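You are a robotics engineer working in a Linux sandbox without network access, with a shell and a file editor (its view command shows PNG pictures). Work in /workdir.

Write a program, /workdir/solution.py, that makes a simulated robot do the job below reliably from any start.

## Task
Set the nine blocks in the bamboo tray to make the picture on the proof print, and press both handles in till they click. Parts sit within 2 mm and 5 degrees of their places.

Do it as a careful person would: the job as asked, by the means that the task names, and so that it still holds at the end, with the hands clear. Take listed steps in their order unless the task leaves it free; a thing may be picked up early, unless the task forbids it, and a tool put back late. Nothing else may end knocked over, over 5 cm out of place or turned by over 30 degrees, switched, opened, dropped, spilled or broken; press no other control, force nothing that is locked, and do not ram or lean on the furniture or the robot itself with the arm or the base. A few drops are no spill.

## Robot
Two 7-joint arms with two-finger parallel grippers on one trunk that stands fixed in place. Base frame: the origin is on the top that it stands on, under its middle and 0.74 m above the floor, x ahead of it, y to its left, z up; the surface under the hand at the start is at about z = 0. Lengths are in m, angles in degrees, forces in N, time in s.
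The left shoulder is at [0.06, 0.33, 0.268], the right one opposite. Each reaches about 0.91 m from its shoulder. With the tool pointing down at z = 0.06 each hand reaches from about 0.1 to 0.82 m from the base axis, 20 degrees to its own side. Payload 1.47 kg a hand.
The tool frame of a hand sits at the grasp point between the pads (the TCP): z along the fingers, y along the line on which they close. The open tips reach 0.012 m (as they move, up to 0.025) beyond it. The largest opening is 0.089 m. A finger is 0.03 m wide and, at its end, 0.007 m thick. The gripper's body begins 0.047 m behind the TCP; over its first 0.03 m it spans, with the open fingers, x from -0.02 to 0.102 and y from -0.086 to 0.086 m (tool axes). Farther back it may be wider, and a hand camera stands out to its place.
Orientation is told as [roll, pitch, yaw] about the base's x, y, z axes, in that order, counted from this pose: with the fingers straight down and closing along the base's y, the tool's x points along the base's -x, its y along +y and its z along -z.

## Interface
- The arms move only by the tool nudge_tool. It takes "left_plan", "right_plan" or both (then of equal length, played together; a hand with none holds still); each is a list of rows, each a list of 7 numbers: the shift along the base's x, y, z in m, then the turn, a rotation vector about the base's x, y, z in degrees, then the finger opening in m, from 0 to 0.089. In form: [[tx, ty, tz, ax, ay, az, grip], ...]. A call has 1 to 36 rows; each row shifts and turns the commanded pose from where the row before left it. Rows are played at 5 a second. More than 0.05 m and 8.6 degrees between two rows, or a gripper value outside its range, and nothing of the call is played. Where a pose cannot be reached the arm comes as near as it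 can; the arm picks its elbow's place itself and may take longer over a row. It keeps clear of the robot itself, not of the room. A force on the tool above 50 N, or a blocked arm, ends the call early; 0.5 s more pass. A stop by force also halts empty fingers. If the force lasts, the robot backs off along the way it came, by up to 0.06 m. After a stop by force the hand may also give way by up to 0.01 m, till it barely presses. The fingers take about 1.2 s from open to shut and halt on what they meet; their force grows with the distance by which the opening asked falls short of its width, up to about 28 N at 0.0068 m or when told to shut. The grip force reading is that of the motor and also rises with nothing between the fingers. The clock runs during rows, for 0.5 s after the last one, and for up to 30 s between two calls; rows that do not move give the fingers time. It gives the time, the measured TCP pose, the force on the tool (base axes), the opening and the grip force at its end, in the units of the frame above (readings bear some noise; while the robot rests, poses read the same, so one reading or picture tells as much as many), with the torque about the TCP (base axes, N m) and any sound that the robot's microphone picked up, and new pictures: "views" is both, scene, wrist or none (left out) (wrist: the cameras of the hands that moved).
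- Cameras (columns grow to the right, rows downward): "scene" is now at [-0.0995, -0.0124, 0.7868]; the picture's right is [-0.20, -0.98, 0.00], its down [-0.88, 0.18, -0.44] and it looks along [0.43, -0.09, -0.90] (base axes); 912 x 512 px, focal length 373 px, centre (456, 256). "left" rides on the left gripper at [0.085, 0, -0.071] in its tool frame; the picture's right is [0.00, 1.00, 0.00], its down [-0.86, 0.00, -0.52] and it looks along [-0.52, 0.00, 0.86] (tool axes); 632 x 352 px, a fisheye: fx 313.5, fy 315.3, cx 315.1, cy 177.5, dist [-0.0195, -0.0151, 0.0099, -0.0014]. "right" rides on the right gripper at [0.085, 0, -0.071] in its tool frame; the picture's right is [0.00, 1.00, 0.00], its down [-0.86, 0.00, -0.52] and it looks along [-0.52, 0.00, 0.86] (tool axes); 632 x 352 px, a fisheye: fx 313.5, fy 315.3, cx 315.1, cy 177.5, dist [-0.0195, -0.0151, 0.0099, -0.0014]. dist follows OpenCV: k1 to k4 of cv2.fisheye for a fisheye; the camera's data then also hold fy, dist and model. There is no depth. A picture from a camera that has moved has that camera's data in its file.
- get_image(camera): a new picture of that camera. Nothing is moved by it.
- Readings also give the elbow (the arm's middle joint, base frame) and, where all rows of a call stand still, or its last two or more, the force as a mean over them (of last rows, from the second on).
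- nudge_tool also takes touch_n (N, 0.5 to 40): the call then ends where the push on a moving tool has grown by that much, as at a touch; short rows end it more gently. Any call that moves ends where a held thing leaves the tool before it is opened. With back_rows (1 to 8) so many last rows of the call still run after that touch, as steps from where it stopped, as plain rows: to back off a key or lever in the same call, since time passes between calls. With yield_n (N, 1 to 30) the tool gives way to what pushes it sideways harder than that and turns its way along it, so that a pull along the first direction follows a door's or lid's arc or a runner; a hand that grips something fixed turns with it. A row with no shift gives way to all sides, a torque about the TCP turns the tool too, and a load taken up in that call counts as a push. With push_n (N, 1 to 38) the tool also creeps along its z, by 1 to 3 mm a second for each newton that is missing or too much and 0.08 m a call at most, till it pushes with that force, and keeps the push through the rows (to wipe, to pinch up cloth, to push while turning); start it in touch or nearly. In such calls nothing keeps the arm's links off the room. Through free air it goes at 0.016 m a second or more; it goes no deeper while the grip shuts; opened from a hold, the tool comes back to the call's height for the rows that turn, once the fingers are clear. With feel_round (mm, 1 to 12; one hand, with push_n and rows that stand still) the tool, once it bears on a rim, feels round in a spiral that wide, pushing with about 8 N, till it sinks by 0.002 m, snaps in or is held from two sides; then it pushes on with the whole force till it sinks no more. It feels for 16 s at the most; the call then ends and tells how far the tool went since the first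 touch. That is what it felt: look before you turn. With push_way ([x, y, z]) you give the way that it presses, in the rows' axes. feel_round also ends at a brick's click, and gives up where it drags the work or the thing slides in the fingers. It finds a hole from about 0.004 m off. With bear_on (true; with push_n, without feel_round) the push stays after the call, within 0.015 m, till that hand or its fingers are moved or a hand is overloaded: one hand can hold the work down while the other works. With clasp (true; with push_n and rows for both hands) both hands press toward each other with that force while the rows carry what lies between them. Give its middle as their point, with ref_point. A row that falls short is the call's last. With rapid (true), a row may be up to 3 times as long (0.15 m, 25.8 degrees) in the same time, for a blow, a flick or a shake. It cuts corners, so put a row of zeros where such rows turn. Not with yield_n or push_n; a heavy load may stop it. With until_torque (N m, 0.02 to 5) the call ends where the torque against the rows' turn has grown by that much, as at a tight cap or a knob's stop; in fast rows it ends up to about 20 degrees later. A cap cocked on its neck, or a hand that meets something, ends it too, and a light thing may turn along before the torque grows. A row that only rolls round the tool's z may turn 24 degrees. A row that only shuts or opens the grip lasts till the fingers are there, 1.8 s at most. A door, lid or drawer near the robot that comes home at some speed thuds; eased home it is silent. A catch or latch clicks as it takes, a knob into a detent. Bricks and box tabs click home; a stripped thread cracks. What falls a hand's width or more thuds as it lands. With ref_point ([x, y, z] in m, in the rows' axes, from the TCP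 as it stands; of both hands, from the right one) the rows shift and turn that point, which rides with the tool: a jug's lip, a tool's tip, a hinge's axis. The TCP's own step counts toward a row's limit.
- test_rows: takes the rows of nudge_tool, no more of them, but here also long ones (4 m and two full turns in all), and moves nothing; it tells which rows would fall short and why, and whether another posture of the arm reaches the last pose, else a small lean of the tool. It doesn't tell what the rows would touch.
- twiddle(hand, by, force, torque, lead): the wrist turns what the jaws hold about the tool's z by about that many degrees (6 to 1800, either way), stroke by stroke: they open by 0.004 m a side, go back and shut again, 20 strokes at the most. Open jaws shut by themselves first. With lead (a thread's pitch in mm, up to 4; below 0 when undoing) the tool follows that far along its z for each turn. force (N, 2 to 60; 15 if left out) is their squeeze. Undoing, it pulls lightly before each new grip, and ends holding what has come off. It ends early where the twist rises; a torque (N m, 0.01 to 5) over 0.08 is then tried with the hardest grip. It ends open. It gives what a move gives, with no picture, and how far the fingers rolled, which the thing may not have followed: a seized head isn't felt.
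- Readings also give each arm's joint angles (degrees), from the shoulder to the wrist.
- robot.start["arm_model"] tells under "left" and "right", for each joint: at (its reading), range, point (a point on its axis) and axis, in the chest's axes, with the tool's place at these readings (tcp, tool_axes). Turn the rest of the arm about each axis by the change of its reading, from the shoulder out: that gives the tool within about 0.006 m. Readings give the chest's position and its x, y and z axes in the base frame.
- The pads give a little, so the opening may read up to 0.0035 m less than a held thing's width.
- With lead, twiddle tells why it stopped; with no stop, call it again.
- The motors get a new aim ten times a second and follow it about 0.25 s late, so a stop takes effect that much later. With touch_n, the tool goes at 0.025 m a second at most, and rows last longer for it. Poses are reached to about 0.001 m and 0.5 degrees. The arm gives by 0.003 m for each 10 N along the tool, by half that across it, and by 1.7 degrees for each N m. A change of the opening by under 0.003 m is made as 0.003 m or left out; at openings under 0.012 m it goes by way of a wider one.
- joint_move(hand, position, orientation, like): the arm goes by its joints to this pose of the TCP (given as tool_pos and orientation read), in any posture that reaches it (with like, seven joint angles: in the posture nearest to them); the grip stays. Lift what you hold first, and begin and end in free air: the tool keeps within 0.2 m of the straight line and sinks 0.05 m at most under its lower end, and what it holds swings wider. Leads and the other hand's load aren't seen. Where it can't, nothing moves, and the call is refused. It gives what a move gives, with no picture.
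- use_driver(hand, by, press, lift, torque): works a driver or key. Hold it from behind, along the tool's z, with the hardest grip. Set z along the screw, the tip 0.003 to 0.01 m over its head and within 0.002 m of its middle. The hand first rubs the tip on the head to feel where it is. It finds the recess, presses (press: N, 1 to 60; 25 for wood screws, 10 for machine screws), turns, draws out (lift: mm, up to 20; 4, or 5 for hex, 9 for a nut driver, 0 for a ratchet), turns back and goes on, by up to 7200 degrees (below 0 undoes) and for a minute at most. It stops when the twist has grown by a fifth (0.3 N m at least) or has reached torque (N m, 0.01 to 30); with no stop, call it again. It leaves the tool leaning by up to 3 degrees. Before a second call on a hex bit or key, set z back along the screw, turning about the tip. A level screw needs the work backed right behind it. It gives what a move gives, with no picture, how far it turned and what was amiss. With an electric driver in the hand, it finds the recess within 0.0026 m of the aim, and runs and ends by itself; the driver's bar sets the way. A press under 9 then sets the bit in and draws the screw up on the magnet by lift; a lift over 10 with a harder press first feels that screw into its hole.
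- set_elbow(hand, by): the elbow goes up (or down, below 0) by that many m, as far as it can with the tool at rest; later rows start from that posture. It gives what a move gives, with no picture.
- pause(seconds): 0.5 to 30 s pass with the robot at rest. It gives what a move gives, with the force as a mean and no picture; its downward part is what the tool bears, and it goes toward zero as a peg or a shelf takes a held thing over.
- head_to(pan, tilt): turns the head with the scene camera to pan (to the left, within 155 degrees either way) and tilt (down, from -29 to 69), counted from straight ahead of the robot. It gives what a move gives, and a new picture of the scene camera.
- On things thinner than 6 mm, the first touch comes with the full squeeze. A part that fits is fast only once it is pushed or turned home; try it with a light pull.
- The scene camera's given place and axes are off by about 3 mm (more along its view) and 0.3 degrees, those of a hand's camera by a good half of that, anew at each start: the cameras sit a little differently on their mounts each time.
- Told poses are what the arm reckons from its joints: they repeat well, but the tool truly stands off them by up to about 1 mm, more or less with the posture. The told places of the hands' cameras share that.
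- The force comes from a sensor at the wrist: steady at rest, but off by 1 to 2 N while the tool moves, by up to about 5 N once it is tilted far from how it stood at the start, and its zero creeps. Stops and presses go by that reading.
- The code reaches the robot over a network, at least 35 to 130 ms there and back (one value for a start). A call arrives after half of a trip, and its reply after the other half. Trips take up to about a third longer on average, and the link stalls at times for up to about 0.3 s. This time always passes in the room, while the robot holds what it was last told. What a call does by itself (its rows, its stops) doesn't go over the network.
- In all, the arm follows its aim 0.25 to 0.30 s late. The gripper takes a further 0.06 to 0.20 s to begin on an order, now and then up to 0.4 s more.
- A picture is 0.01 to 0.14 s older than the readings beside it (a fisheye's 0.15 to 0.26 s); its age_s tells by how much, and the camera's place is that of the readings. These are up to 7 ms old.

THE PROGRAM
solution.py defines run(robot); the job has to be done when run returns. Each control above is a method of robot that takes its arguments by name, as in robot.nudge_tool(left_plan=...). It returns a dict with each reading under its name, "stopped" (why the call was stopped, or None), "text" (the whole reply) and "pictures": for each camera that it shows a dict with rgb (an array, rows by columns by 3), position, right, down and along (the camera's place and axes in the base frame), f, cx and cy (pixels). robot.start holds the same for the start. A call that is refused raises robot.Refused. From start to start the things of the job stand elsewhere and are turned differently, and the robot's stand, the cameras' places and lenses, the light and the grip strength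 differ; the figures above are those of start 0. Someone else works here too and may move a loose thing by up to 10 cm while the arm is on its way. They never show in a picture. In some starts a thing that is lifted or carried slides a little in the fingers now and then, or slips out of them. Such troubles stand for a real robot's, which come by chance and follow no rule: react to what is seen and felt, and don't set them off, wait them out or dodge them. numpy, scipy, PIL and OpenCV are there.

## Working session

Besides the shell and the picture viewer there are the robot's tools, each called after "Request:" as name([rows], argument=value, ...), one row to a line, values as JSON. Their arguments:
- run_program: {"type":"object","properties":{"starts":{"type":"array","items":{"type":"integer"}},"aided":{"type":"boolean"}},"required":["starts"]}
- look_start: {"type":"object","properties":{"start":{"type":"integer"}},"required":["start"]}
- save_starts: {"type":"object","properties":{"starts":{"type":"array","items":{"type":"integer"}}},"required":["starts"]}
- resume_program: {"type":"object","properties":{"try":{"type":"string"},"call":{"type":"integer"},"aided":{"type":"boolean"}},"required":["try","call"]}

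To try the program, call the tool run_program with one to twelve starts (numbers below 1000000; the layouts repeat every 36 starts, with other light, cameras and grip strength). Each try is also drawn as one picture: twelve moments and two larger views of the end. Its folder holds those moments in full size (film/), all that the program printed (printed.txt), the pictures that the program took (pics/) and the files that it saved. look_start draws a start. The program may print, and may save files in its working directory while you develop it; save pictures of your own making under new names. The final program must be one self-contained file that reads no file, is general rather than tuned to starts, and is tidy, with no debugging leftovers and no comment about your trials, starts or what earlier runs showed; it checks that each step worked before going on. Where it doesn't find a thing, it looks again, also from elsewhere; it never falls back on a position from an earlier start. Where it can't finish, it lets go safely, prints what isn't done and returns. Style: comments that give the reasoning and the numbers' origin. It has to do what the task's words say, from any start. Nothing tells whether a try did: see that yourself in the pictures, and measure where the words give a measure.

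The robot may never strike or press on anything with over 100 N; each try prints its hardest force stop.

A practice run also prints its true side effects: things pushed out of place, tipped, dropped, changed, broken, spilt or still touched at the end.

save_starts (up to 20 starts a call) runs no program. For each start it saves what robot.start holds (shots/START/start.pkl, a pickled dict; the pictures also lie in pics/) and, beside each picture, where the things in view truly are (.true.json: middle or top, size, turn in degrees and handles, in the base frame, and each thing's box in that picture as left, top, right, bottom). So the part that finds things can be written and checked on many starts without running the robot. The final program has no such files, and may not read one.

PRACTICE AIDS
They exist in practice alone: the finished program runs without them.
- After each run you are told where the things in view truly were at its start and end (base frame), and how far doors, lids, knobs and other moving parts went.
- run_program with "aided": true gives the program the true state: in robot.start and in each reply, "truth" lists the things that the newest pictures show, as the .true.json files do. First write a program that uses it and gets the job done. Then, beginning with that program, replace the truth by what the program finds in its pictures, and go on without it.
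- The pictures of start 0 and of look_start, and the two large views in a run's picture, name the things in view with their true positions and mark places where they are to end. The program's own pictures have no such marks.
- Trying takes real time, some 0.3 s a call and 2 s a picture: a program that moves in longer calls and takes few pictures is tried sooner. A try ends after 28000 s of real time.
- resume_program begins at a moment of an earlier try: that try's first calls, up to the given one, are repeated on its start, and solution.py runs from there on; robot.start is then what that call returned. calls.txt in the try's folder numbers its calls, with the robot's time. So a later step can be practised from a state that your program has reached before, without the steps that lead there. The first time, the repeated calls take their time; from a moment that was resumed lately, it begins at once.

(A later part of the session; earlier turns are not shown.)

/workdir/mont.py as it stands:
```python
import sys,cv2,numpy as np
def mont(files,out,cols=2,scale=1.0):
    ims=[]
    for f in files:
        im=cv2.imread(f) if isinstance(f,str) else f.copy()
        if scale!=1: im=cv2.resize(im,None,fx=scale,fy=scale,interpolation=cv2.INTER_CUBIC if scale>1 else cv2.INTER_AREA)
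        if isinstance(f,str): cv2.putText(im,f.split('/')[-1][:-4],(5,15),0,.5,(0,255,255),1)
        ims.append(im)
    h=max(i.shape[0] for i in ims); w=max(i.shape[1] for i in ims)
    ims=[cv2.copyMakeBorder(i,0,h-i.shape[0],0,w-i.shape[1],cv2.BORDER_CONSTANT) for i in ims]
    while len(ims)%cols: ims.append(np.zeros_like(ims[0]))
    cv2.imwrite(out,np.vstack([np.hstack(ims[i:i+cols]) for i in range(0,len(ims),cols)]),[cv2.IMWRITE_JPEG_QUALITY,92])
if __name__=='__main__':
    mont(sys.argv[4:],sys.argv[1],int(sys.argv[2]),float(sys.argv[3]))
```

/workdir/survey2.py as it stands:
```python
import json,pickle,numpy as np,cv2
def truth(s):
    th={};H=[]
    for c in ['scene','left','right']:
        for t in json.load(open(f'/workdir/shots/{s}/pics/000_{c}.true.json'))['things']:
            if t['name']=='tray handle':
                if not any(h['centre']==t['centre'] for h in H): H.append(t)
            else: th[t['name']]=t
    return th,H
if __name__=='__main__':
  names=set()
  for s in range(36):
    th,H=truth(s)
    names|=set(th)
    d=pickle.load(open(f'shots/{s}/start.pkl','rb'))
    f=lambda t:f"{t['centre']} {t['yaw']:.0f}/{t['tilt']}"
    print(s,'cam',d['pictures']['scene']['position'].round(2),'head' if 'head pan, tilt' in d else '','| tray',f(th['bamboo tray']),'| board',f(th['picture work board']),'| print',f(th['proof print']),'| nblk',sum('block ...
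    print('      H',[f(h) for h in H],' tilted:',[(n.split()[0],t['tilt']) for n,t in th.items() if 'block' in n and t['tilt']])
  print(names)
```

```bash
cd /workdir; cat src/p4_scene.py dev.py exp0.py
```

```text
# ------------------------------------------------------------------------------------------
# Keeping track of what lies where
# ------------------------------------------------------------------------------------------
MOUNT = pose(CAMERA_AT, CAMERA_AXES)
TABLE = Solids([(pose((0, 0, -.5)), np.array([2, 2, .5]))])
# The floors of pockets and holes, the ribs between the pockets, and the rims.
TRAY_SUPPORTS = [(pose((x, y, top - .005)), np.array([dx, dy, .005])) for x, y, top, dx, dy in (
    (0, 0, -POCKET_DEPTH, .09, .09), (0, 0, -LOOSE_DEPTH, .12, .09), *(box for s in (-1, 1) for box in (
        (s * PITCH / 2, 0, 0, .0045, .09), (0, s * PITCH / 2, 0, .09, .0045), (0, s * .091, 0, .12, .0055),
        (s * .0925, 0, 0, .007, .09), (s * HOLE_X, 0, 0, .013, .028))))]
PARKED = np.array([.27, .36, .40])       # of the left hand: high, and over its own side
# Patches of the table that together take in all that the hands can reach, from right to left.
PATCHES = [(.30, -.33), (.45, -.45), (.08, -.17), (.33, -.05), (.30, .22), (.08, .15), (.42, .36)]
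MORE_PATCHES = [(.15, -.52), (.52, -.20), (.15, 0), (.50, .10), (.15, .45), (-.05, -.17), (-.05, .17)]
FAR = .0016                  # m a pixel: the parts can't be told beyond that,
SHARP = .0012                # and one that doesn't show within this is not there


class Scene(Mover):
    def __init__(self, robot):
        super().__init__(robot)
        self.print, self.tray, self.board = Print(), make_tray(), make_board()
        self.tiles, self.handles = {}, [Handle(1), Handle(2)]
        self.table = lattice((0, .45), (-.47, .47))      # what the hands start over is surely free
        self.walls, self.setbacks, self.chance = Solids(), [], np.random.default_rng(0)
        pictures = robot.start['pictures']
        self.gains = {arm: white_balance(pictures[arm.side]['rgb']) for arm in self.arms}
        self.offsets = {arm: mount_error(View(pictures[arm.side]), arm.tool) for arm in self.arms}
        self.views = {}
        for arm in self.arms:
            self.take_in(arm, pictures[arm.side])

    @property
    def blocks(self):
        return [self.tiles[place] for place in sorted(self.tiles)]

    @property
    def things(self):
        return [self.print, self.tray, self.board, *self.blocks, *self.handles]

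    # -- what is in the way ---------------------------------------------------------------
    def parts(self, *but):
        return sum((thing.solids() for thing in self.things if thing.pose is not None and thing not in but), Solids())

    def screens(self, but=None):
        """What may hide a thing. The tray is taken smaller, so that it doesn't hide what touches
        it; what hides the tray from within is its own cargo."""
        return sum((thing.solids(-.004 * (thing is self.tray)) for thing in self.things if not thing.missing
                    and thing not in (but, self.board) and (thing.seat is None or but is not self.tray)), Solids())

    def supports(self, but=None):
        """What things rest on, drawn in by the error of its place, and clear of the pegs' holes."""
        boxes = []
        if not self.board.missing:
            holder, board = self.board.solids().boxes
            boxes += [(holder[0], HOLDER - (.003, .026, 0)), (holder[0] @ pose(-PEG_LENGTH * Z), HOLDER),
                      (board[0], BOARD - (.003, .003, 0))]
        if not self.tray.missing:
            boxes += moved_boxes(self.tray.pose, TRAY_SUPPORTS)
            boxes += [(block.pose, BLOCK - (.003, .003, 0)) for block in self.blocks
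                      if block.seat is not None and block is not but]
        return TABLE + Solids(boxes)

    def room(self, arm, other_parked=False):
        """All that stands higher than the parts, the other arm included."""
        other = self.other(arm)
        room = TABLE + self.walls + MAST + Solids(balls=other.column_balls())
        if self.print.pose is not None:
            room += self.print.solids(.005)
        if other_parked and not self.parked(other):
            return room + Solids(balls=[*PARKED * (1, other.outward, 1) + .14 * Z, .13])
        return room + other.solids() + (other.load.solids() if other.load else Solids())

    def own_screens(self, arm, T):
        """The parts of the robot that can block a camera's sight, with its tool at T."""
        linkage = finger_balls(arm.width)
        return MAST + Solids(moved_boxes(T, [(at, half + .002) for at, half in finger_boxes(arm.width)]), np.vstack(
            [moved_balls(T, linkage[linkage[:, 3] > 0]), self.left.column_balls(), self.right.column_balls()]))

    # -- pictures -------------------------------------------------------------------------
    def snap(self, arm):
        """A picture from where the hand is. It is up to 0.26 s old, hence the pause."""
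        self.call('pause', seconds=.5)
        return self.take_in(arm, self.robot.get_image(camera=arm.side)['pictures'][arm.side])

    def take_in(self, arm, picture):
        """Check all that should be in the picture, and search it for all that is missing."""
        view = self.views[arm] = View(picture, self.gains[arm], self.offsets[arm], self.own_screens(arm, arm.tool)
                                      + self.other(arm).solids() + Solids(balls=arm.arm_balls(arm.q)[0][0]))
        top = functools.cache(lambda: TopView(view, .022, self.print.solids() if not self.print.missing else Solids()))
        for thing in (self.print, self.tray, self.board):
            if not self.follow(thing, view):
                self.choose(thing, view, thing.guesses(view, top()), .008)
        lost = [block for block in self.blocks if not self.follow(block, view)]
        for block, guesses in block_guesses(view, top(), lost, self.supports()).items() if lost else ():
            self.choose(block, view, guesses, .005)
        for handle in [handle for handle in self.handles if not self.follow(handle, view)]:
            self.choose(handle, view, handle.guesses(view, top()), .005)
        if view.eye[2] > .25:
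            self.note_walls(view)
        return view

    def follow(self, thing, view):
        """Fit a thing anew where it was; False if it has to be searched for."""
        if thing.seat is not None:
            thing.pose = self.tray.pose @ thing.seat
        if thing.seat is not None or thing.in_hand is not None:
            return True
        if thing.pose is None:
            return False
        if view.pixel(thing.pose[:3, 3]) > FAR or not view.frames(apply(thing.pose, thing.outline[:, :3])).any():
            return not thing.missing
        T, quality, shown = thing.check(thing.pose, view, self.screens(thing), self.supports(), .004)
        if quality > thing.sure:
            self.accept(thing, T, view)
        elif shown > .4 if thing is self.tray else (
                shown > .8 and view.blur(T[:3, 3]) < SHARP and thing not in (self.print, self.board)):
            thing.missing = True
        return not thing.missing

    def choose(self, thing, view, guesses, reach):
        taken = [other for other in self.handles if other is not thing and not other.missing]
        found = [thing.check(T, view, self.screens(thing), self.supports(), reach) for T in guesses]
        found = [(quality, T) for T, quality, _ in found if quality > thing.sure + .05 and (
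            view.pixel(T[:3, 3]) < FAR or thing is self.print) and all(apart(T, other.pose)[0] > .015 for other in taken)]
        if found:
            self.accept(thing, max(found, key=lambda entry: entry[0])[1], view)

    def accept(self, thing, T, view):
        """Take the pose over, unless it only repeats one from a much nearer view."""
        if thing is self.tray:
            # It looks the same both ways round: keep to one, at first the one that has the
            # picture's top away from the robot.
            upward = X if thing.pose is None else thing.pose[:3, 1]
            T = T if T[:3, 1] @ upward >= 0 else T @ turn(Z, 180)
        if thing is self.board:
            T = levelled(T, HOLDER_TOP)
        blur = view.pixel(T[:3, 3]) if thing in (self.print, self.tray, self.board) else view.blur(T[:3, 3])
        if blur < max(1.3 * thing.blur, .0009) or apart(T, thing.pose)[0] > 7 * blur:
            thing.pose, thing.blur = T, blur
        thing.missing, thing.seen_in = False, view

    def cut_tiles(self, view):
        """Learn each block's looks from its tile, where that is seen whole."""
        T, quality, _ = self.print.check(self.print.pose, view, Solids(), None, .004)
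        for row, column in set(itertools.product(range(3), repeat=2)) - set(self.tiles):
            points = apply(T, face_points(48, TILE / 2) + ((column - 1) * TILE, (1 - row) * TILE, 0))
            if quality > self.print.sure and view.sees(points.reshape(-1, 3)).all():
                self.tiles[row, column] = Block(row, column, view.sample(points))

    def note_walls(self, view):
        """Walls stand at the table's edges. So the arms keep over what has been seen to be
        table, within its nearest straight bounds to the right, ahead and to the left."""
        top = TopView(view, 0, self.screens())
        wood = (np.linalg.norm(chroma(blurred(top.rgb, 1)) - WOOD, axis=-1) < .08) & (top.seen > 0)
        wood = cv2.erode(np.uint8(wood), np.ones((5, 5)), borderValue=0) > 0
        self.table = cv2.convexHull(np.float32(np.vstack([self.table, top.points[wood][:, :2]])))[:, 0]
        self.walls = Solids()
        for side in (-90, 0, 90):
            ways = [flat(.25, .3 * np.sign(side), 0, side + angle) for angle in range(-15, 16)]
            extents = [((self.table - way[:2, 3]) @ way[:2, 0]).max() for way in ways]
            self.walls += Solids([(ways[np.argmin(extents)] @ pose((min(extents) + .5) * X), np.array([.5, 2, 2]))])

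    # -- getting about --------------------------------------------------------------------
    def shun(self, arm, T):
        """A cost for poses like those at which something went wrong before."""
        gaps = np.reshape([apart(T, where) for which, where in self.setbacks if which is arm], (-1, 2))
        return 400 * np.exp(-((gaps / (.03, 14)) ** 2).sum(1)).sum()

    def lowest(self, arm, T=None):
        balls = moved_balls(arm.tool if T is None else T, arm.hand_balls())
        return (balls[:, 2] - balls[:, 3]).min()

    def rise(self, arm):
        """Draw the hand back, the way that its fingers point, till it is clear of the other
        hand and over all the parts."""
        other = self.other(arm)
        beside = other.solids() + (other.load.solids() if other.load else Solids())
        if beside.gap(moved_balls(arm.tool, arm.hand_balls())) < ARM_GAP:
            self.line(arm, arm.aim @ pose(-.07 * Z), .01, touch_n=15)
        back = -arm.aim[:3, 2] if tilt(-arm.aim[:3, 2]) < 40 else Z
        if self.lowest(arm) < CRUISE - .005:
            self.line(arm, shifted(arm.aim, back * (CRUISE - self.lowest(arm)) / back[2]), .012)

    def go(self, arm, *poses):
        """Bring the tool to the first pose, in a posture from which it can go on to the others."""
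        self.rise(arm)
        try:
            for tries_left in (2, 1, 0):
                room = self.room(arm)
                q, cost = arm.approach(poses, room, arm.hand_balls())
                if not len(q):
                    raise Trouble(f'the {arm.side} arm has no posture for it')
                route = arm.route(q, cost + self.chance.uniform(0, 150 * (2 - tries_left), len(q)), room)
                if len(route) == 2 and np.abs(route[1] - route[0]).max() < 15:
                    self.line(arm, poses[0])
                    break
                try:
                    self.swing(arm, route)
                    break
                except Trouble:
                    if not tries_left:
                        raise
            if apart(arm.tool, poses[0])[0] > .005:
                raise Trouble(f'the {arm.side} arm fell short')
        except Trouble:
            self.setbacks.append((arm, poses[0]))
            raise

    def parked(self, arm):
        return np.linalg.norm(arm.tool[:3, 3] - PARKED * (1, arm.outward, 1)) < .02

    def park(self, arm):
        place = PARKED * (1, arm.outward, 1)
        if not self.parked(arm):
            self.rise(arm)
            room, hand = self.room(arm), arm.hand_balls()
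            self.go(arm, min((flat(*place, yaw) @ pose(R=DOWN) for yaw in range(0, 360, 45)),
                             key=lambda T: arm.effort(*arm.postures(T, room, hand)) + self.shun(arm, T)))

    def using(self, arm, point):
        """The cost of working there with this arm: the other one has to be parked, and a reach
        far across to its side is cramped."""
        return 80 * (not self.parked(self.other(arm))) + 800 * max(-arm.outward * point[1] - .05, 0)

    def aim_camera(self, points, distance, ways):
        """Bring a free hand to where its camera sees the points from one of the ways, and return
        its arm; None if there is no such place."""
        middle, options = points.mean(0), []
        for arm in [arm for arm in self.arms if not arm.load]:
            other = self.other(arm)
            room, hand = self.room(arm, not other.load), arm.hand_balls()
            screens = self.print.solids(-.005) if not self.print.missing else Solids()
            screens += other.solids() if other.load else Solids()
            for way, roll in itertools.product(ways, range(0, 360, 45)):
                right = unit(np.cross(Y, way))
                # Aimed 8 degrees low, as the fingers fill the picture's lower part.
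                camera = pose(middle + distance * way, np.c_[right, np.cross(right, way), -way])
                camera = camera @ turn(Z, roll) @ turn(X, -8)
                T = camera @ inv(MOUNT)
                if tilt(-T[:3, 2]) < 65 and room.gap(moved_balls(T, hand)) > .02 and self.lowest(arm, T) > CRUISE:
                    seen = self.views[arm].changed(pose=camera, blocked=self.own_screens(arm, T)).sees(points, screens)
                    options.append((arm.effort(*arm.postures(T, room, hand)) + 1200 * (1 - seen.mean())
                                    + self.shun(arm, T) + self.using(arm, middle), arm, T))
        for cost, arm, T in sorted(options, key=lambda option: option[0])[:12:4]:
            if cost < np.inf:
                try:
                    if not self.other(arm).load:
                        self.park(self.other(arm))
                    self.go(arm, T)
                except Trouble:
                    continue
                return arm
        return None

    def look_at(self, points, distance, ways=None):
        """Straight from above the lamps glare off the blocks, so a view leans by 22 degrees."""
        ways = ways or [apply(turn(Z, angle + self.chance.uniform(0, 60)) @ turn(Y, 22), Z) for angle in range(0, 360, 60)]
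        arm = self.aim_camera(points, distance, ways)
        return arm and self.snap(arm)

    def look_over(self, x, y, distance=.33):
        return self.look_at(lattice(*[(-.07, 0, .07)] * 2, [.02]) + (x, y, 0), distance)

    def read_print(self):
        """Find the print and learn its tiles. The hands first go up to where they pass over it."""
        for arm in self.arms:
            self.line(arm, shifted(arm.tool, (.38 - arm.tool[2, 3]) * Z), .04)
        for angle, arm in itertools.product((0, 40, -80), self.arms):
            if self.print.missing:
                self.line(arm, pose(arm.aim[:3, 3], turn(Z, angle)[:3, :3] @ arm.aim[:3, :3]))
                self.snap(arm)
        for lean in (0, 15, -15, 0):
            if self.print.pose is not None and len(self.tiles) < 9:
                points = [((column - 1 + dx) * TILE, (1 - row + dy) * TILE, .002) for dx, dy in lattice(*[(-.6, .6)] * 2)
                          for row, column in set(itertools.product(range(3), repeat=2)) - set(self.tiles)]
                view = self.look_at(apply(self.print.pose, points), .34, [(self.print.pose @ turn(Y, lean))[:3, 2]])
                if view:
                    self.cut_tiles(view)
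        if len(self.tiles) < 9:
            raise Trouble('the proof print could not be read')

    def survey(self):
        for x, y in PATCHES:
            self.look_over(x, y)

    def find(self, thing):
        """Look where it was, from far enough to take in 10 cm all round; then everywhere."""
        places = PATCHES + MORE_PATCHES
        if thing.pose is not None:
            last = thing.pose[:2, 3]
            places = [last, last] + sorted(places, key=lambda place: np.linalg.norm(place - last))
        for place in places:
            if thing.missing:
                self.look_over(*place, .3)
        return not thing.missing

# ======================= development hooks (not part of the final program) =======================
import pickle, time, sys
np.set_printoptions(precision=3, suppress=True, linewidth=220)
LOG = open('log.txt', 'w')
COL = 'blue white yellow green red orange teal purple pink'.split()
S = {}
def log(*a):
    print('%6.1f' % S.get('t', 0), *a, file=LOG, flush=True)
def dd(A, B): return np.round(difference(A, B) * [1e3, 1e3, 1e3, 57.3, 57.3, 57.3], 1)
def short(t):
    n = t.name
    return COL[(int(n[13]) - 1) * 3 + int(n[-1]) - 1] if n.startswith('block') else n
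def ps(T): return '(%.4f %.4f %.4f y%.1f t%.1f)' % (*T[:3, 3], np.degrees(np.arctan2(T[1, 0], T[0, 0])), tilt(T[:3, 2]))
def truth_err(t, T):
    tr = S.get('truth') or []
    key = {'print': None, 'tray': 'bamboo tray', 'board': None}.get(t.name, 'tray handle' if 'handle' in t.name else short(t) + ' picture block')
    c = [x for x in tr if x['name'] == key]
    if not c: return ''
    x = min(c, key=lambda x: np.linalg.norm(x['centre'] - T[:3, 3]))
    e = (T[:3, 3] - x['centre'] - (.008 * Z if t.name == 'tray' else 0)) * 1e3
    return 'err %.1f %.1f %.1f yaw %.1f tilt %.0f' % (*e, (np.degrees(np.arctan2(T[1, 0], T[0, 0])) - x['yaw'] + 90) % 180 - 90, x['tilt'])
_call = Mover.call
def call(self, control, **a):
    S['n'] = S.get('n', 0) + 1
    try: r = _call(self, control, **a)
    except Trouble as e:
        log('  REFUSED', S['n'], control, e, {k: np.round(v, 3) for k, v in a.items() if 'plan' not in k and k != 'hand'}, 'from', self.left.q, self.right.q); raise
    S['t'] = r['time']; S['last'] = r
    if r.get('truth'): S['truth'] = r['truth']
    extra = [l for l in r['text'].split('\n') if 'heard' in l or 'short' in l]
    if (r['stopped'] and 'as much as was asked' not in str(r['stopped'])) or extra: log('  call', S['n'], control, r['stopped'], extra)
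    return r
Mover.call = call
_take = Scene.take_in
def take_in(self, arm, picture):
    k = S['k'] = S.get('k', -1) + 1
    before = {t: (t.pose, t.missing) for t in self.things}; t0 = time.process_time()
    v = _take(self, arm, picture); v.k = k
    ch = []
    for t in self.things:
        p, m = before.get(t, (None, True))
        if t.missing and not m: ch.append('LOST ' + short(t))
        elif not t.missing and t.in_hand is None and t.seat is None and (m or apart(p, t.pose)[0] > .006):
            ch.append(('found ' if m else 'MOVED %.0f ' % (1e3 * apart(p, t.pose)[0])) + short(t) + ps(t.pose) + truth_err(t, t.pose))
    log('view', k, 'call', S.get('n', 0), arm.side, 'eye', v.eye, '%.1fs' % (time.process_time() - t0), *ch)
    pickle.dump(dict(pic={a: (cv2.imencode('.png', b)[1] if a == 'rgb' else b) for a, b in picture.items()}, gains=self.gains[arm], offset=self.offsets[arm], side=arm.side, tool=arm.tool, width=arm.width,
                     blocked=(v.blocked.boxes, v.blocked.balls), truth=S.get('truth'),
                     things={short(t): (t.pose, t.missing, t.in_hand, t.seat) for t in self.things}), open('v%03d.pkl' % k, 'wb'))
    return v
Scene.take_in = take_in
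_snap = Scene.snap
def snap(self, arm):
    self.call('pause', seconds=.5); S['n'] += 1
    r = self.robot.get_image(camera=arm.side)
    if r.get('truth'): S['truth'] = r['truth']
    return self.take_in(arm, r['pictures'][arm.side])
Scene.snap = snap
_init = Trouble.__init__
def tinit(self, *a):
    Exception.__init__(self, *a); log('  TROUBLE', *a); S.setdefault('tr', []).append(str(a[0]))
Trouble.__init__ = tinit; Slip.__init__ = tinit
def wrap(name, before=None, after=None):
    f = getattr(Job, name)
    def g(self, *a, **k):
        if before: before(self, *a)
        r = f(self, *a, **k)
        if after: after(self, r, *a)
        return r
    setattr(Job, name, g)
def gs(g): return 'cost %.0f yaw %.0f lean %.0f at %s open %.3f' % (g.cost, np.degrees(np.arctan2(g.at[1, 1], g.at[0, 1])), tilt(-g.at[:3, 2]), g.at[:3, 3], g.opening)
wrap('pick', before=lambda s, p: log('== PICK', short(p)))
wrap('close_on', before=lambda s, a, p, g: log('  close_on', a.side, short(p), ps(p.pose), truth_err(p, p.pose), gs(g)), after=lambda s, r, a, p, g: abs(a.width - p.width) > .0008 and log('  held width', a.width))
wrap('touch_down', after=lambda s, r, a, T, b: log('  touch z %.4f' % a.tool[2, 3], 'off', dd(T, a.tool), 'F', a.force, S['last']['stopped'] is not None))
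def _lb(s, a, *v): S['ih'] = a.load.in_hand
wrap('fit_load', before=_lb, after=lambda s, r, a, *v: log('  in hand change', dd(S['ih'], a.load.in_hand), truth_err(a.load, a.load.pose), 'tray', ps(s.tray.pose)))
wrap('report', before=lambda s, a, p, off, h: log('  OFF', np.round(off * [1e3, 1e3, 1e3, 57.3, 57.3, 57.3], 2), 'height %.1f' % (h * 1e3)))
wrap('note_seat', before=lambda s, p, seat: log('  SEAT' if seat is not None else '  UNSEAT', short(p), truth_err(p, s.tray.pose @ seat) if seat is not None else ''))
wrap('drops_in', after=lambda s, r, a, seat: log('  drops in', r))
wrap('inspect', before=lambda s: log('== INSPECT'))
wrap('draw_tray_in', before=lambda s: log('== DRAW', ps(s.tray.pose)), after=lambda s, r: log('  tray', ps(s.tray.pose)))
wrap('hand_over', before=lambda s, a: log('  HANDOVER from', a.side), after=lambda s, r, a: log('  handed; width', r.width, 'F', r.force))
wrap('set_aside', before=lambda s, a: log('  SET ASIDE', short(a.load)))
wrap('press_home', before=lambda s, a, p, q: log('  PRESS', ps(p.pose), truth_err(p, p.pose)))
_run = run
def run(robot):
    t0 = time.time(); _run(robot)
    c = collections.Counter(re.sub(r'block in row \d, column \d', 'block', re.sub(r'handle \d', 'handle', t))[:60] for t in S.get('tr', []))
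    print('views', S['k'], 'real %.0f' % (time.time() - t0), dict(c))
```

```bash
cd /workdir; cat src/p5_task.py
```

```text
# ------------------------------------------------------------------------------------------
# The job
# ------------------------------------------------------------------------------------------
Grasp = collections.namedtuple('Grasp', 'cost at opening')       # at: the tool in the part's frame
Plan = collections.namedtuple('Plan', 'cost arm grasp')
USUAL_EFFORT = 150           # about what any move to a grasp costs
PASSING, DETOUR = 200, 1000  # the costs of a handover, and of laying a part down in between
TRIES = 8                    # for each part
LEANS = (0, 12, -12, 24, -24)
# For a handover the two hands, each 30 mm wide, share the bar with 4 mm between them. The one
# that takes a lying handle has a finger between the posts, which are 66 mm apart.
GIVING, TAKING = .015, .019


def pinch(frame, along, depth, lean, width):
    """The tool for a grasp from the frame's +z side, closing along its y. The tips go past the
    origin by depth, along counts toward the hand's camera, and a leaning tip is raised by as
    much as its corner dips."""
    return (frame @ pose((-along, 0, .0105 * np.sin(np.radians(abs(lean))) - depth))
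            @ turn(Y, lean) @ pose(tip_reach(width) * Z, DOWN))


def bar_pinch(roll, yaw, along, lean=0):
    """Across a handle's bar: from its top (roll 0) round the whole bar, or from a side, where the
    tips stay 2.7 mm over what it lies on."""
    return pinch(pose(BAR_AT) @ turn(Y, roll) @ turn(Z, yaw), along, .0043 if roll else .0075, lean, Handle.width)


# Upright, wide open and at the usual place where there is room. On a block the tips are 5 mm
# over its foot, so that they stay 1 mm over the tray when it is seated.
GRASPS = {
    Block: [Grasp(8 * abs(lean) + 5000 * abs(along) + 40 * (opening < .058),
                  pinch(turn(Z, yaw), along, .001, lean, Block.width), opening)
            for yaw, lean, along, opening in itertools.product(
                range(0, 360, 90), LEANS, (0, .008, -.008), (.060, .053))],
    Handle: [Grasp(8 * abs(lean) + 5000 * abs(along - TAKING) + 40 * (opening < .025),
                   bar_pinch(roll, yaw, along, lean), opening)
             for roll, along, leans in ((0, TAKING, LEANS), (0, 0, LEANS), (90, GIVING, [0]), (-90, GIVING, [0]),
                                        (90, 0, LEANS), (-90, 0, LEANS))
             for yaw, lean, opening in itertools.product((90, -90), leans, (.030, .021))]}


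def taking_grasp(part, in_hand):
    """Where the other hand can take a handle that is held from the side, or None."""
    held = inv(in_hand)
    if isinstance(part, Handle) and abs(held[0, 2]) > .98 and abs(held[1, 3]) > GIVING / 2:
        return bar_pinch(0, 90 * np.sign(held[1, 3]), GIVING + TAKING - abs(held[1, 3]))
    return None


class Job(Scene):
    # -- planning -------------------------------------------------------------------------
    def over(self, T, hand, back):
        """The pose from which the hand comes down on T, against the way back."""
        balls = moved_balls(T, hand)
        return shifted(T, back * max(CRUISE - (balls[:, 2] - balls[:, 3]).min(), 0) / back[2])

    def clearance(self, T, hand, back, solids):
        """The least gap round the hand on its last 7 cm to T."""
        poses = np.array([shifted(T, back * way) for way in (0, .005, .01, .02, .035, .05, .07)])
        return solids.gap(moved_balls(poses, hand)).min()

    def access(self, arm, T, hand, back, *touched):
        """The postures from which the arm can come down on T, and what each would cost."""
        if tilt(-T[:3, 2]) < 55:
            room = self.room(arm, True)
            near = self.clearance(T, hand, back, TABLE + self.parts(*touched))
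            wide = self.clearance(T, hand, back, Solids(room.boxes[1:], np.vstack([room.balls, arm.column_balls()])))
            if near > FINGER_GAP and wide > .006:
                above = self.over(T, hand, back)
                q, cost = arm.approach([above, T], room, hand)
                return q, (cost + 1e5 * max(.004 - near, 0) + 1e4 * max(.025 - wide, 0)
                           + self.shun(arm, T) + self.shun(arm, above))
        return np.zeros((0, 7)), np.zeros(0)

    def grasp_access(self, arm, part, grasp):
        T = part.pose @ grasp.at
        return self.access(arm, T, arm.hand_balls(grasp.opening), -T[:3, 2], part)

    def seating_costs(self, arm, part, in_hand):
        """For each of the part's seats: the cost of setting it there."""
        hand = np.vstack([arm.hand_balls(part.release), moved_balls(in_hand, part.outline)])
        return [self.access(arm, self.tray.pose @ seat @ inv(in_hand), hand, Z, part, self.tray, self.board)[1].min(
            initial=np.inf) for seat in part.seats]

    def onward_cost(self, arm, part, in_hand):
        taken = taking_grasp(part, in_hand)
        if taken is None:
            return min(*self.seating_costs(arm, part, in_hand), DETOUR)
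        return min(PASSING + min(self.seating_costs(self.other(arm), part, inv(taken))), DETOUR)

    def plan(self, part):
        """The best arm and grasp. One that can't seat the part comes last: it only serves to
        lay the part down where there is more room."""
        best = Plan(np.inf, None, None)
        for grasp in sorted(GRASPS[type(part)], key=lambda grasp: grasp.cost):
            for arm in self.arms:
                cost = grasp.cost + self.using(arm, part.pose[:3, 3])
                if cost + USUAL_EFFORT < best.cost:
                    cost += max(arm.effort(*self.grasp_access(arm, part, grasp)), USUAL_EFFORT)
                    if cost < best.cost:
                        cost += self.onward_cost(arm, part, inv(grasp.at))
                        best = Plan(cost, arm, grasp) if cost < best.cost else best
        return best

    # -- taking a part --------------------------------------------------------------------
    def reach_for(self, part):
        """Go over the part, and down once two pictures on the way show it where it was planned."""
        for _ in range(5):
            if not self.find(part):
                raise Trouble(f'the {part.name} is nowhere to be seen')
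            _, arm, grasp = self.plan(part)
            if arm is None:
                raise Trouble(f'there is no room to take the {part.name}')
            T = part.pose @ grasp.at
            try:
                self.park(self.other(arm))
                self.go(arm, self.over(T, arm.hand_balls(grasp.opening), -T[:3, 2]), T)
            except Trouble:
                continue
            self.grip(arm, grasp.opening)
            if self.sees_at(arm, part, grasp):
                self.line(arm, part.pose @ grasp.at @ pose(-.03 * Z), .012)
                if self.sees_at(arm, part, grasp):
                    return arm, grasp
            self.rise(arm)
        raise Trouble(f'the hands could not get at the {part.name}')

    def sees_at(self, arm, part, grasp):
        planned = part.pose @ grasp.at
        if self.snap(arm) is not part.seen_in:
            self.setbacks.append((arm, planned))
            part.missing = True
            return False
        off, turned = apart(part.pose @ grasp.at, planned)
        return off < .02 and turned < 15 and len(self.grasp_access(arm, part, grasp)[0]) > 0

    def close_on(self, arm, part, grasp):
        T = part.pose @ grasp.at
        self.line(arm, T @ pose(-.022 * Z))
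        self.steer(arm, T, .003, touch_n=4)
        if apart(arm.tool, T)[0] > .003:
            self.setbacks.append((arm, T))
            raise Trouble(f'a finger landed on something beside the {part.name}')
        self.squeeze(arm, part)

    def squeeze(self, arm, part):
        """12 mm under its width gives the full grip, and shows at once when it is gone."""
        self.grip(arm, part.width - .012)
        if abs(arm.width - part.width) > .003:
            self.grip(arm, part.release)
            self.setbacks.append((arm, arm.tool))
            raise Trouble(f'the fingers missed the {part.name}')

    def pick(self, part):
        arm, grasp = self.reach_for(part)
        self.close_on(arm, part, grasp)
        arm.load, part.in_hand = part, inv(grasp.at)
        self.line(arm, arm.aim @ pose(-.015 * Z), .005)
        self.rise(arm)
        return arm

    def fit_load(self, arm, *views):
        part = arm.load
        T, support = part.fit_held(part.pose, views, self.screens(part), arm.tool)
        if support < .4:
            raise Trouble(f'the {part.name} is not seen in the fingers')
        part.pose, part.in_hand = T, inv(arm.tool) @ T

    def hand_over(self, giver):
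        """A lying handle is taken from its side, and with that grasp it can't be stood up. So the
        other hand takes it by the top. Each hand leans by 45 degrees, toward its own side."""
        taker, part = self.other(giver), giver.load
        taken, options = taking_grasp(part, part.in_hand), []
        roll = 45 * np.sign(inv(part.in_hand)[0, 2])
        for x, y, yaw in lattice((.26, .32, .38), (-.1, 0, .1), (-25, 0, 25)):
            H = flat(x, y, .115, yaw - 90 * np.sign(roll) * giver.outward) @ turn(Y, roll)
            cost = 0
            for arm, T in ((giver, H @ inv(part.in_hand)), (taker, H @ taken)):
                room, hand, poses = self.room(arm, True), arm.hand_balls(), [T @ pose(-.07 * Z), T]
                cost += arm.effort(*arm.approach(poses, room, hand)) + self.shun(arm, T) + 1e4 * max(
                    .04 - self.clearance(T, hand, -T[:3, 2], room), 0)
            options.append((cost, H))
        T = min(options, key=lambda option: option[0])[1] @ inv(part.in_hand)
        self.go(giver, T, T @ pose(-.07 * Z))
        self.go(taker, part.pose @ taken @ pose(-.07 * Z), part.pose @ taken)
        self.grip(taker, .030)
        self.fit_load(giver, self.snap(taker))
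        taken = taking_grasp(part, part.in_hand)
        if taken is None:
            raise Trouble(f'the {part.name} has shifted in the fingers')
        self.close_on(taker, part, Grasp(0, taken, .030))
        giver.unload()
        taker.load, part.in_hand = part, inv(taken)
        self.grip(giver, .030)
        self.park(giver)
        return taker

    # -- setting it down ------------------------------------------------------------------
    def touch_down(self, arm, T, below):
        """Come down on T, in steps that take out the tool's offset, and on till it touches."""
        for height in (.007, .0045, .002):
            self.steer(arm, shifted(T, height * Z), .004, touch_n=6)
        self.steer(arm, shifted(T, -below * Z), .001, touch_n=3)

    def free_place(self, arm):
        """The tool's pose with the load 5 mm over a free part of the board, lying the way up
        that it is nearest to."""
        part, options = arm.load, []
        upright = pose(R=np.round(DOWN @ part.in_hand[:3, :3]))
        outline = apply(upright, part.outline[:, :3])
        # Wider by 25 mm all round, to leave room for the fingers when it is taken up again.
        spread = dots(outline + .025 * np.sign(outline) * (1, 1, 0))
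        for x, y, yaw in lattice(np.arange(-.57, -.05, .06), (-.05, 0, .05), range(0, 360, 60)):
            place = self.board.pose @ flat(x, y, BOARD_TOP - HOLDER_TOP - outline[:, 2].min() + .005, yaw)
            T = place @ upright @ inv(part.in_hand)
            hand = np.vstack([arm.hand_balls(part.release), moved_balls(inv(T) @ place, spread)])
            options.append((arm.effort(*self.access(arm, T, hand, Z, part)) + 1000 * abs(place[1, 3]), T))
        cost, T = min(options, key=lambda option: option[0])
        if cost == np.inf:
            raise Trouble(f'there is no room to lay the {part.name} down')
        return T

    def set_aside(self, arm):
        """Lay the load down in a free place, or else where the hand is."""
        for _ in range(3):
            with contextlib.suppress(Trouble):
                self.park(self.other(arm))
                T = self.free_place(arm)
                self.go(arm, self.over(T, arm.hand_balls(), Z), T)
                break
        self.line(arm, shifted(arm.aim, -self.lowest(arm) * Z), .003, touch_n=3)
        self.grip(arm, arm.unload().release)

    def view_of_tray(self, arm):
        view = self.snap(arm)
        if view is not self.tray.seen_in:
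            raise Trouble('the tray is not where it was')
        return view

    def sight_block(self, arm, height):
        """One picture of both block and tray, so that the camera's own errors drop out. The
        block's height over the tray tells how far along the line of sight it is."""
        block, view = arm.load, self.view_of_tray(arm)
        self.fit_load(arm, view)
        seen = apply(inv(self.tray.pose) @ block.pose, block.outline[:, :3])[:, 2].min()
        block.pose = pose(view.at_height(block.pose[:3, 3], block.pose[2, 3] + height - seen), block.pose[:3, :3])
        block.in_hand = inv(arm.tool) @ block.pose

    def bring_viewer(self, arm):
        """The hand's own camera looks along the bar; the other hand's is to look across it."""
        handle = arm.load
        points = apply(handle.pose, lattice([0], (-.052, -.04, .04, .052), (-.02, 0, .02)))
        for distance, angles in ((.20, (0, 20, -20)), (.24, (0, 25, -25, 50, -50))):
            ways = [(handle.pose @ turn(Z, side + angle) @ turn(Y, lean))[:3, 2]
                    for side in (0, 180) for angle in angles for lean in (42, 52)]
            if self.aim_camera(points, distance, ways):
                break

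    def both_views(self, arm):
        """Each picture is tied to the tray that it shows, so that the two arms' errors drop out."""
        side = self.snap(self.other(arm))
        tray, usable = self.tray.pose, side is self.tray.seen_in and not self.parked(self.other(arm))
        own = self.view_of_tray(arm)
        return [side.changed(pose=self.tray.pose @ inv(tray) @ side.pose), own] if usable else [own]

    def sight_handle(self, arm):
        views = self.both_views(arm)
        self.fit_load(arm, views[0])
        self.fit_load(arm, *views)

    def drops_in(self, arm, seat):
        """The pegs have 0.25 mm of play, but chamfered ends. Between fingers that are 2.5 mm
        loose on each side the handle can't topple, and finds the holes by its own weight."""
        in_hand, held, handle = arm.load.in_hand, arm.load.pose, arm.unload()
        self.grip(arm, handle.width + .005)
        views, others = self.both_views(arm), self.screens(handle)
        dropped = self.tray.pose @ pose((PEG_LENGTH - LOOSE_DEPTH) * Z) @ seat
        if handle.support_at(dropped, views, others) > .8 * handle.support_at(held, views, others):
            handle.pose = dropped
            return True
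        self.squeeze(arm, handle)
        arm.load, handle.in_hand, handle.missing = handle, in_hand, False
        return False

    def seat(self, arm):
        part = arm.load
        costs = self.seating_costs(arm, part, part.in_hand)
        if min(costs) == np.inf:
            raise Trouble(f'the {part.name} cannot be seated from this grasp')
        seat = part.seats[np.argmin(costs)]
        T = self.tray.pose @ seat @ inv(part.in_hand)
        self.go(arm, self.over(T, arm.hand_balls(), Z), T)
        view = self.view_of_tray(arm)
        if isinstance(part, Block):
            self.fit_load(arm, view)
        # It is first set on the rim, on purpose: that tells the tool's height when it is not in.
        on_rim = pose(part.depth * Z) @ seat
        T = self.tray.pose @ on_rim @ inv(part.in_hand) @ pose(.0025 * Y)
        self.line(arm, shifted(T, .012 * Z), .01, touch_n=6)
        self.touch_down(arm, T, .007)
        rim = arm.tool[2, 3]
        if isinstance(part, Handle):
            self.bring_viewer(arm)
        for _ in range(4):
            if isinstance(part, Block):
                self.sight_block(arm, arm.tool[2, 3] - rim)
            else:
                self.sight_handle(arm)
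            self.report(arm, part, difference(part.pose, self.tray.pose @ on_rim), 0)
            T = self.tray.pose @ on_rim @ inv(part.in_hand)
            self.line(arm, shifted(arm.aim, (rim + .005 - arm.tool[2, 3]) * Z))
            self.touch_down(arm, T, part.depth + .003)
            sunk = arm.tool[2, 3] < rim - .6 * part.depth or isinstance(part, Handle) and self.drops_in(arm, seat)
            if sunk:
                break
        if arm.load:
            arm.unload()
        self.grip(arm, part.release)
        self.line(arm, shifted(arm.aim, .03 * Z), .006)
        if not sunk:
            raise Trouble(f'the {part.name} does not go in')
        return seat

    def report(self, *a):
        pass

    def press_home(self, arm, handle, seat):
        """Press on the bar's middle with the shut fingers, harder each time, till it clicks. A
        light touch first tells by its height that the pegs are in their holes."""
        top = self.tray.pose @ seat @ pose(BAR_AT + BAR[2] * Z)
        T = min((pinch(top @ turn(Z, yaw), 0, 0, 0, 0) for yaw in (90, -90)), key=lambda T: apart(T, arm.tool)[1])
        self.line(arm, shifted(T, .02 * Z), opening=0)
        self.grip(arm, 0)
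        self.line(arm, shifted(T, -.005 * Z), .002, touch_n=3)
        if abs(arm.tool[2, 3] - T[2, 3]) < .004:
            clicks = self.clicks
            for force in (20, 30, 40):
                # The arm gives by 3 mm for each 10 N.
                self.line(arm, shifted(T, -(.006 + .0003 * force) * Z), .001, touch_n=force)
                if self.clicks > clicks:
                    return
        raise Trouble(f'the {handle.name} does not click')

    def place(self, part):
        arm = self.pick(part)
        if taking_grasp(part, part.in_hand) is not None:
            arm = self.hand_over(arm)
        seat = self.seat(arm)
        if isinstance(part, Handle):
            self.press_home(arm, part, seat)
        else:
            view = self.view_of_tray(arm)
            if not part.shows_at(self.tray.pose @ seat, view, self.screens(part)):
                raise Trouble(f'the {part.name} is not seen in its pocket')
        self.note_seat(part, seat)
        self.rise(arm)

    def note_seat(self, part, seat):
        part.seat, part.missing = seat, seat is None
        part.pose = part.pose if seat is None else self.tray.pose @ seat
        self.tray.cargo = [box for thing in self.things if thing.seat is not None
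                           for box in thing.solids(.0015, thing.seat).boxes]

    # -- the whole job --------------------------------------------------------------------
    def free_hands(self):
        for arm in sorted(self.arms, key=lambda arm: arm.load is not None):
            with contextlib.suppress(Slip):
                if arm.load:
                    self.set_aside(arm)
            if arm.width > arm.opening + .003:
                self.grip(arm, min(arm.width + .006, OPEN))
            self.rise(arm)

    def set_all(self, parts):
        failures, sought = collections.Counter(), set()
        while todo := [part for part in parts if part.seat is None and failures[part] < TRIES]:
            # What is missing may lie in the way of the rest, so it is looked for first.
            sought |= {part for part in todo if part not in sought and not self.find(part)}
            if not (self.find(self.tray) or self.find(self.tray)):
                raise Trouble('the tray is nowhere to be seen')
            # From right to left, so that the arms change over once; awkward parts wait for more room.
            ready = sorted((part for part in todo if not part.missing), key=lambda part: (failures[part], part.pose[1, 3]))
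            part = next((part for part in ready if self.plan(part).cost < 550), None) or min(
                ready, key=lambda part: self.plan(part).cost + DETOUR * failures[part], default=todo[0])
            try:
                self.place(part)
            except (Trouble, Slip):
                failures[part] += 1 if ready else 4
                self.free_hands()

    def draw_tray_in(self):
        """Where a handle's place juts out over the board's edge, pressing there would tip the tray.
        So the tray is slid in just that far, by its middle block."""
        ends = apply(inv(self.board.pose) @ self.tray.pose, [-HOLE_X * X, HOLE_X * X])[:, 1]
        way = (np.clip(ends, -BOARD[1], BOARD[1]) - ends).sum() * self.board.pose[:3, 1]
        if .008 < np.linalg.norm(way) < .045:
            block = self.tiles[1, 1]
            seat, block.seat = block.seat, None
            try:
                arm, grasp = self.reach_for(block)
                self.close_on(arm, block, grasp)
                start = arm.tool[:3, 3]
                self.line(arm, shifted(arm.aim, way), .003, touch_n=25)
                self.tray.pose = shifted(self.tray.pose, arm.tool[:3, 3] - start)
                self.grip(arm, block.release)
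            finally:
                self.note_seat(block, seat)
                self.free_hands()

    def inspect(self):
        """Look at all that has been seated. What doesn't show there in any of four views is to be done again."""
        doubtful = [thing for thing in self.things if thing.seat is not None]
        for _ in range(4):
            if doubtful and self.find(self.tray):
                view = self.look_at(np.vstack([apply(part.pose, part.outline[::9, :3]) for part in doubtful]), .27)
                if view and view is self.tray.seen_in:
                    doubtful = [part for part in doubtful if not part.shows_at(part.pose, view, self.screens(part))]
        for part in doubtful:
            self.note_seat(part, None)

    def left_over(self, parts):
        return [part.name for part in parts if part.seat is None]

    def do(self):
        self.read_print()
        self.survey()
        if not self.find(self.board):
            raise Trouble('the board is nowhere to be seen')
        for _ in range(3):
            self.set_all(self.blocks)
            self.inspect()
            if not self.left_over(self.blocks):
                with contextlib.suppress(Trouble):
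                    self.draw_tray_in()
                self.set_all(self.handles)
                self.inspect()
                if not self.left_over(self.blocks + self.handles):
                    return
        raise Trouble('not in place: ' + ', '.join(self.left_over(self.blocks + self.handles)))


def run(robot):
    job = Job(robot)
    try:
        job.do()
        print('Done: the nine blocks make the picture, and both handles have clicked home.')
    except Trouble as trouble:
        print(f'Not done: {trouble}.')
    with contextlib.suppress(Trouble):
        job.free_hands()
        for arm in job.arms:
            job.park(arm)
```

```bash
cd /workdir; sed -n 284,335p src/p2_vision.py; cat vt.py sv.py
```

```text
            x = np.zeros(6)
            for _ in range(3):
                w = weight / (1 + ((offset - J @ x) / scale) ** 2) ** 2 / (1 + scale ** 2)
                x = np.linalg.solve((J.T * w) @ J + prior.T @ prior,
                                    (J.T * w) @ offset + prior.T @ prior @ difference(T, start))
            T = varied(T, x)
        found = ramp(weight, 0, .5) * np.exp(-((offset - J @ x) / 1.2) ** 2)
        return T, found.mean(), count / sum(facing for _, facing in chosen)

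    def fit_held(self, T, views, others, tool, reach=.005):
        """Between the pads it can slide, and swing about the line on which they close."""
        return self.fit(T, views, others, (.005, .002, .002, .3, 5, .5), reach, tool[:3, :3])[:2]


def mount_error(view, tool):
    """How far a camera sits off its told place, in its own axes. The open fingers show it:
    they are at a known place, and their outline is black on anything else."""
    edges = [((-.0141, .0444, -.006), Z, .016, -Y, -X), ((0, .0444, .0111), X, .012, -Y, Z),
             ((.0146, .0522, .003), Z, .007, X, Y), ((.0146, .0530, -.017), Z, .009, X, Y)]
    one = np.vstack([marks(along_edge(np.array(middle), way, half, .001), facing, across, BRIGHTER)
                     for middle, way, half, facing, across in edges])
    mirror = np.array([[1, -1, 1]] * 3 + [[1, 1, 1]] * 2)
    fingers = Thing('fingers', finger_boxes(.089), np.vstack([one, one * mirror]))
    outline = view.changed(rgb=np.minimum(view.rgb.max(-1, keepdims=True), 110).repeat(3, -1))
    T, support, _ = fingers.fit(tool, [outline], Solids(), (.003, .003, .003, .01, .01, .01), .006)
    return (tool - T)[:3, 3] @ view.pose[:3, :3] * (support > .6)


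class Plate(Thing):
    """The tray or the board: it lies about level, and is known by its outline and holes."""

    def __init__(self, name, boxes, edge_marks, height, lookalikes, blue):
        super().__init__(name, boxes, edge_marks)
        self.height, self.lookalikes, self.blue = height, lookalikes, blue
        self.cargo = []              # the boxes of what sits in it, in its own frame

    def showing(self, T, eye):
        return super().showing(T, eye) & ~Solids(self.cargo).hide(apply(inv(T), eye), self.marks[:, 0])

    def stencil(self, yaw):
        points, facing, across = (self.marks[:, k] @ turn(Z, yaw)[:3, :3].T for k in range(3))
        rim = int(.16 / CELL)
        cells = np.round(points[:, :2] / CELL).astype(int) + rim
        upper = ((facing[:, 2] > .5) | (across[:, 2] > .5)) & ((cells >= 0) & (cells <= 2 * rim)).all(1)
        normal = (facing + across)[upper]
        stencil = np.zeros((2 * rim + 1, 2 * rim + 1, 2))
        stencil[cells[upper, 1], cells[upper, 0]] = np.c_[normal[:, 0] ** 2 - normal[:, 1] ** 2,
                                                          2 * normal[:, 0] * normal[:, 1]]
        return stencil

    def guesses(self, view, top):
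        """The best matches of its edges, and for the very best the poses that look much alike."""
import pickle,time,glob,numpy as np,cv2,sys
np.set_printoptions(precision=3,suppress=True,linewidth=200)
for p in('p1_geometry','p2_vision','p3_motion'): exec(compile(open(f'/workdir/src/{p}.py').read(),p,'exec'))
from survey2 import truth
from mont import mont
Arm.spread_postures=lambda s:None
def arms(s):
    d=pickle.load(open(f'shots/{s%36}/start.pkl','rb')); return d,{k:Arm(k,d) for k in('left','right')}
def mkview(pic,last,A,side,gains=(1,1,1),err=(0,0,0)):
    for a in A.values(): a.read(last)
    o=A['left' if side=='right' else 'right']; a=A[side]
    own=Solids(moved_boxes(a.tool,[(T,h+.002) for T,h in finger_boxes(a.width)]),moved_balls(a.tool,finger_balls(a.width)[finger_balls(a.width)[:,3]>0]))
    return View(pic,gains,err,own+o.solids()+MAST+Solids(balls=np.vstack([x.column_balls() for x in A.values()]+[a.arm_balls(a.q)[0][0][:13]])))
def draw(view,items,scale=2,others=Solids()):
    im=cv2.resize(np.uint8(np.clip(view.rgb[...,::-1],0,255)),None,fx=scale,fy=scale,interpolation=cv2.INTER_CUBIC)
    for th,T in items:
        ch,_=th.visible(T,view,others); P,_,_=th.sightlines(T,view,ch)
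        for u in (view.project(P)+.5)*scale-.5: cv2.circle(im,(int(u[0]*16),int(u[1]*16)),12,(0,255,0),-1,cv2.LINE_AA,4)
    return im
def best(th,guesses,view,others=Solids(),sup=None,reach=.005):
    r=[th.check(T,view,others,sup,reach) for T in guesses]
    return max(r,key=lambda x:x[1]) if r else (None,0,0)
def true_print(th):
    p=th['proof print']; return flat(*p['centre'][:2],0,p['yaw'])@pose((.003,-.0965+.0695,.124))@turn(X,60)
def dd(A,B): return np.round(difference(A,B)*[1e3,1e3,1e3,57.3,57.3,57.3],1)
def tiles_from(view,T,n=48):
    return [Block(r,c,view.sample(apply(T,face_points(n,TILE/2)+[(c-1)*TILE,(1-r)*TILE,0]))) for r in range(3) for c in range(3)]
COL='blue white yellow green red orange teal purple pink'.split()
def loadrun(run):
    s=int(run.split('start')[1]); d,A=arms(s); V=[]
    for f in sorted(glob.glob(run+'/v*.pkl')):
        x=pickle.load(open(f,'rb')); V.append((f.split('/')[-1][:-4],mkview(x['pic'],x['last'],A,x['side'],white_balance(d['pictures'][x['side']]['rgb']))))
    return s,V

def true_sup(th):
    t=th['picture work board']; B=flat(*t['centre'][:2],HOLDER_TOP,t['yaw'])@pose((.29,0,0)); t=th['bamboo tray']; G=flat(*t['centre'][:2],TRAY_TOP,t['yaw'])
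    return Solids([(pose((0,0,-.5)),np.array([2,2,.5])),(B@pose((-.29,0,BOARD[2]-HOLDER_TOP)),BOARD-[.003,.003,0]),(B@pose((0,0,-.005)),HOLDER-[.003,.026,0]),(G@pose((0,0,-.012)),TRAY-[.003,.003,0])])
def load1(s,n):
    d,A=arms(s); x=pickle.load(open(f'runs/009_start{s}/{n}.pkl','rb')); return mkview(x['pic'],x['last'],A,x['side'],white_balance(d['pictures'][x['side']]['rgb']))
def lv(run,k):
    x=pickle.load(open(f'runs/{run}/v{k:03d}.pkl','rb')); x['pic']['rgb']=cv2.imdecode(x['pic']['rgb'],1)
    return View(x['pic'],x['gains'],x['offset'],Solids(*x['blocked'])),x
def mkthing(n):
    return {'print':Print,'tray':make_tray,'board':make_board}[n]() if n in('print','tray','board') else Handle(1) if 'handle' in n else Block(*divmod(COL.index(n),3),np.ones((48,48,3)))
def showv(run,k,scale=1,names=None):
    v,x=lv(run,k); it=[(mkthing(n),t[0]) for n,t in x['things'].items() if t[0] is not None and not t[1] and (names is None or n in names)]
    im=draw(v,it,scale); cv2.putText(im,f'{run} {k}',(60,14),0,.45,(0,255,255),1); return im
from vt import *
# sv.py run cols scale k...
mont([showv(sys.argv[1],int(k),float(sys.argv[3])) for k in sys.argv[4:]],'tmp/a.jpg',int(sys.argv[2]))
```

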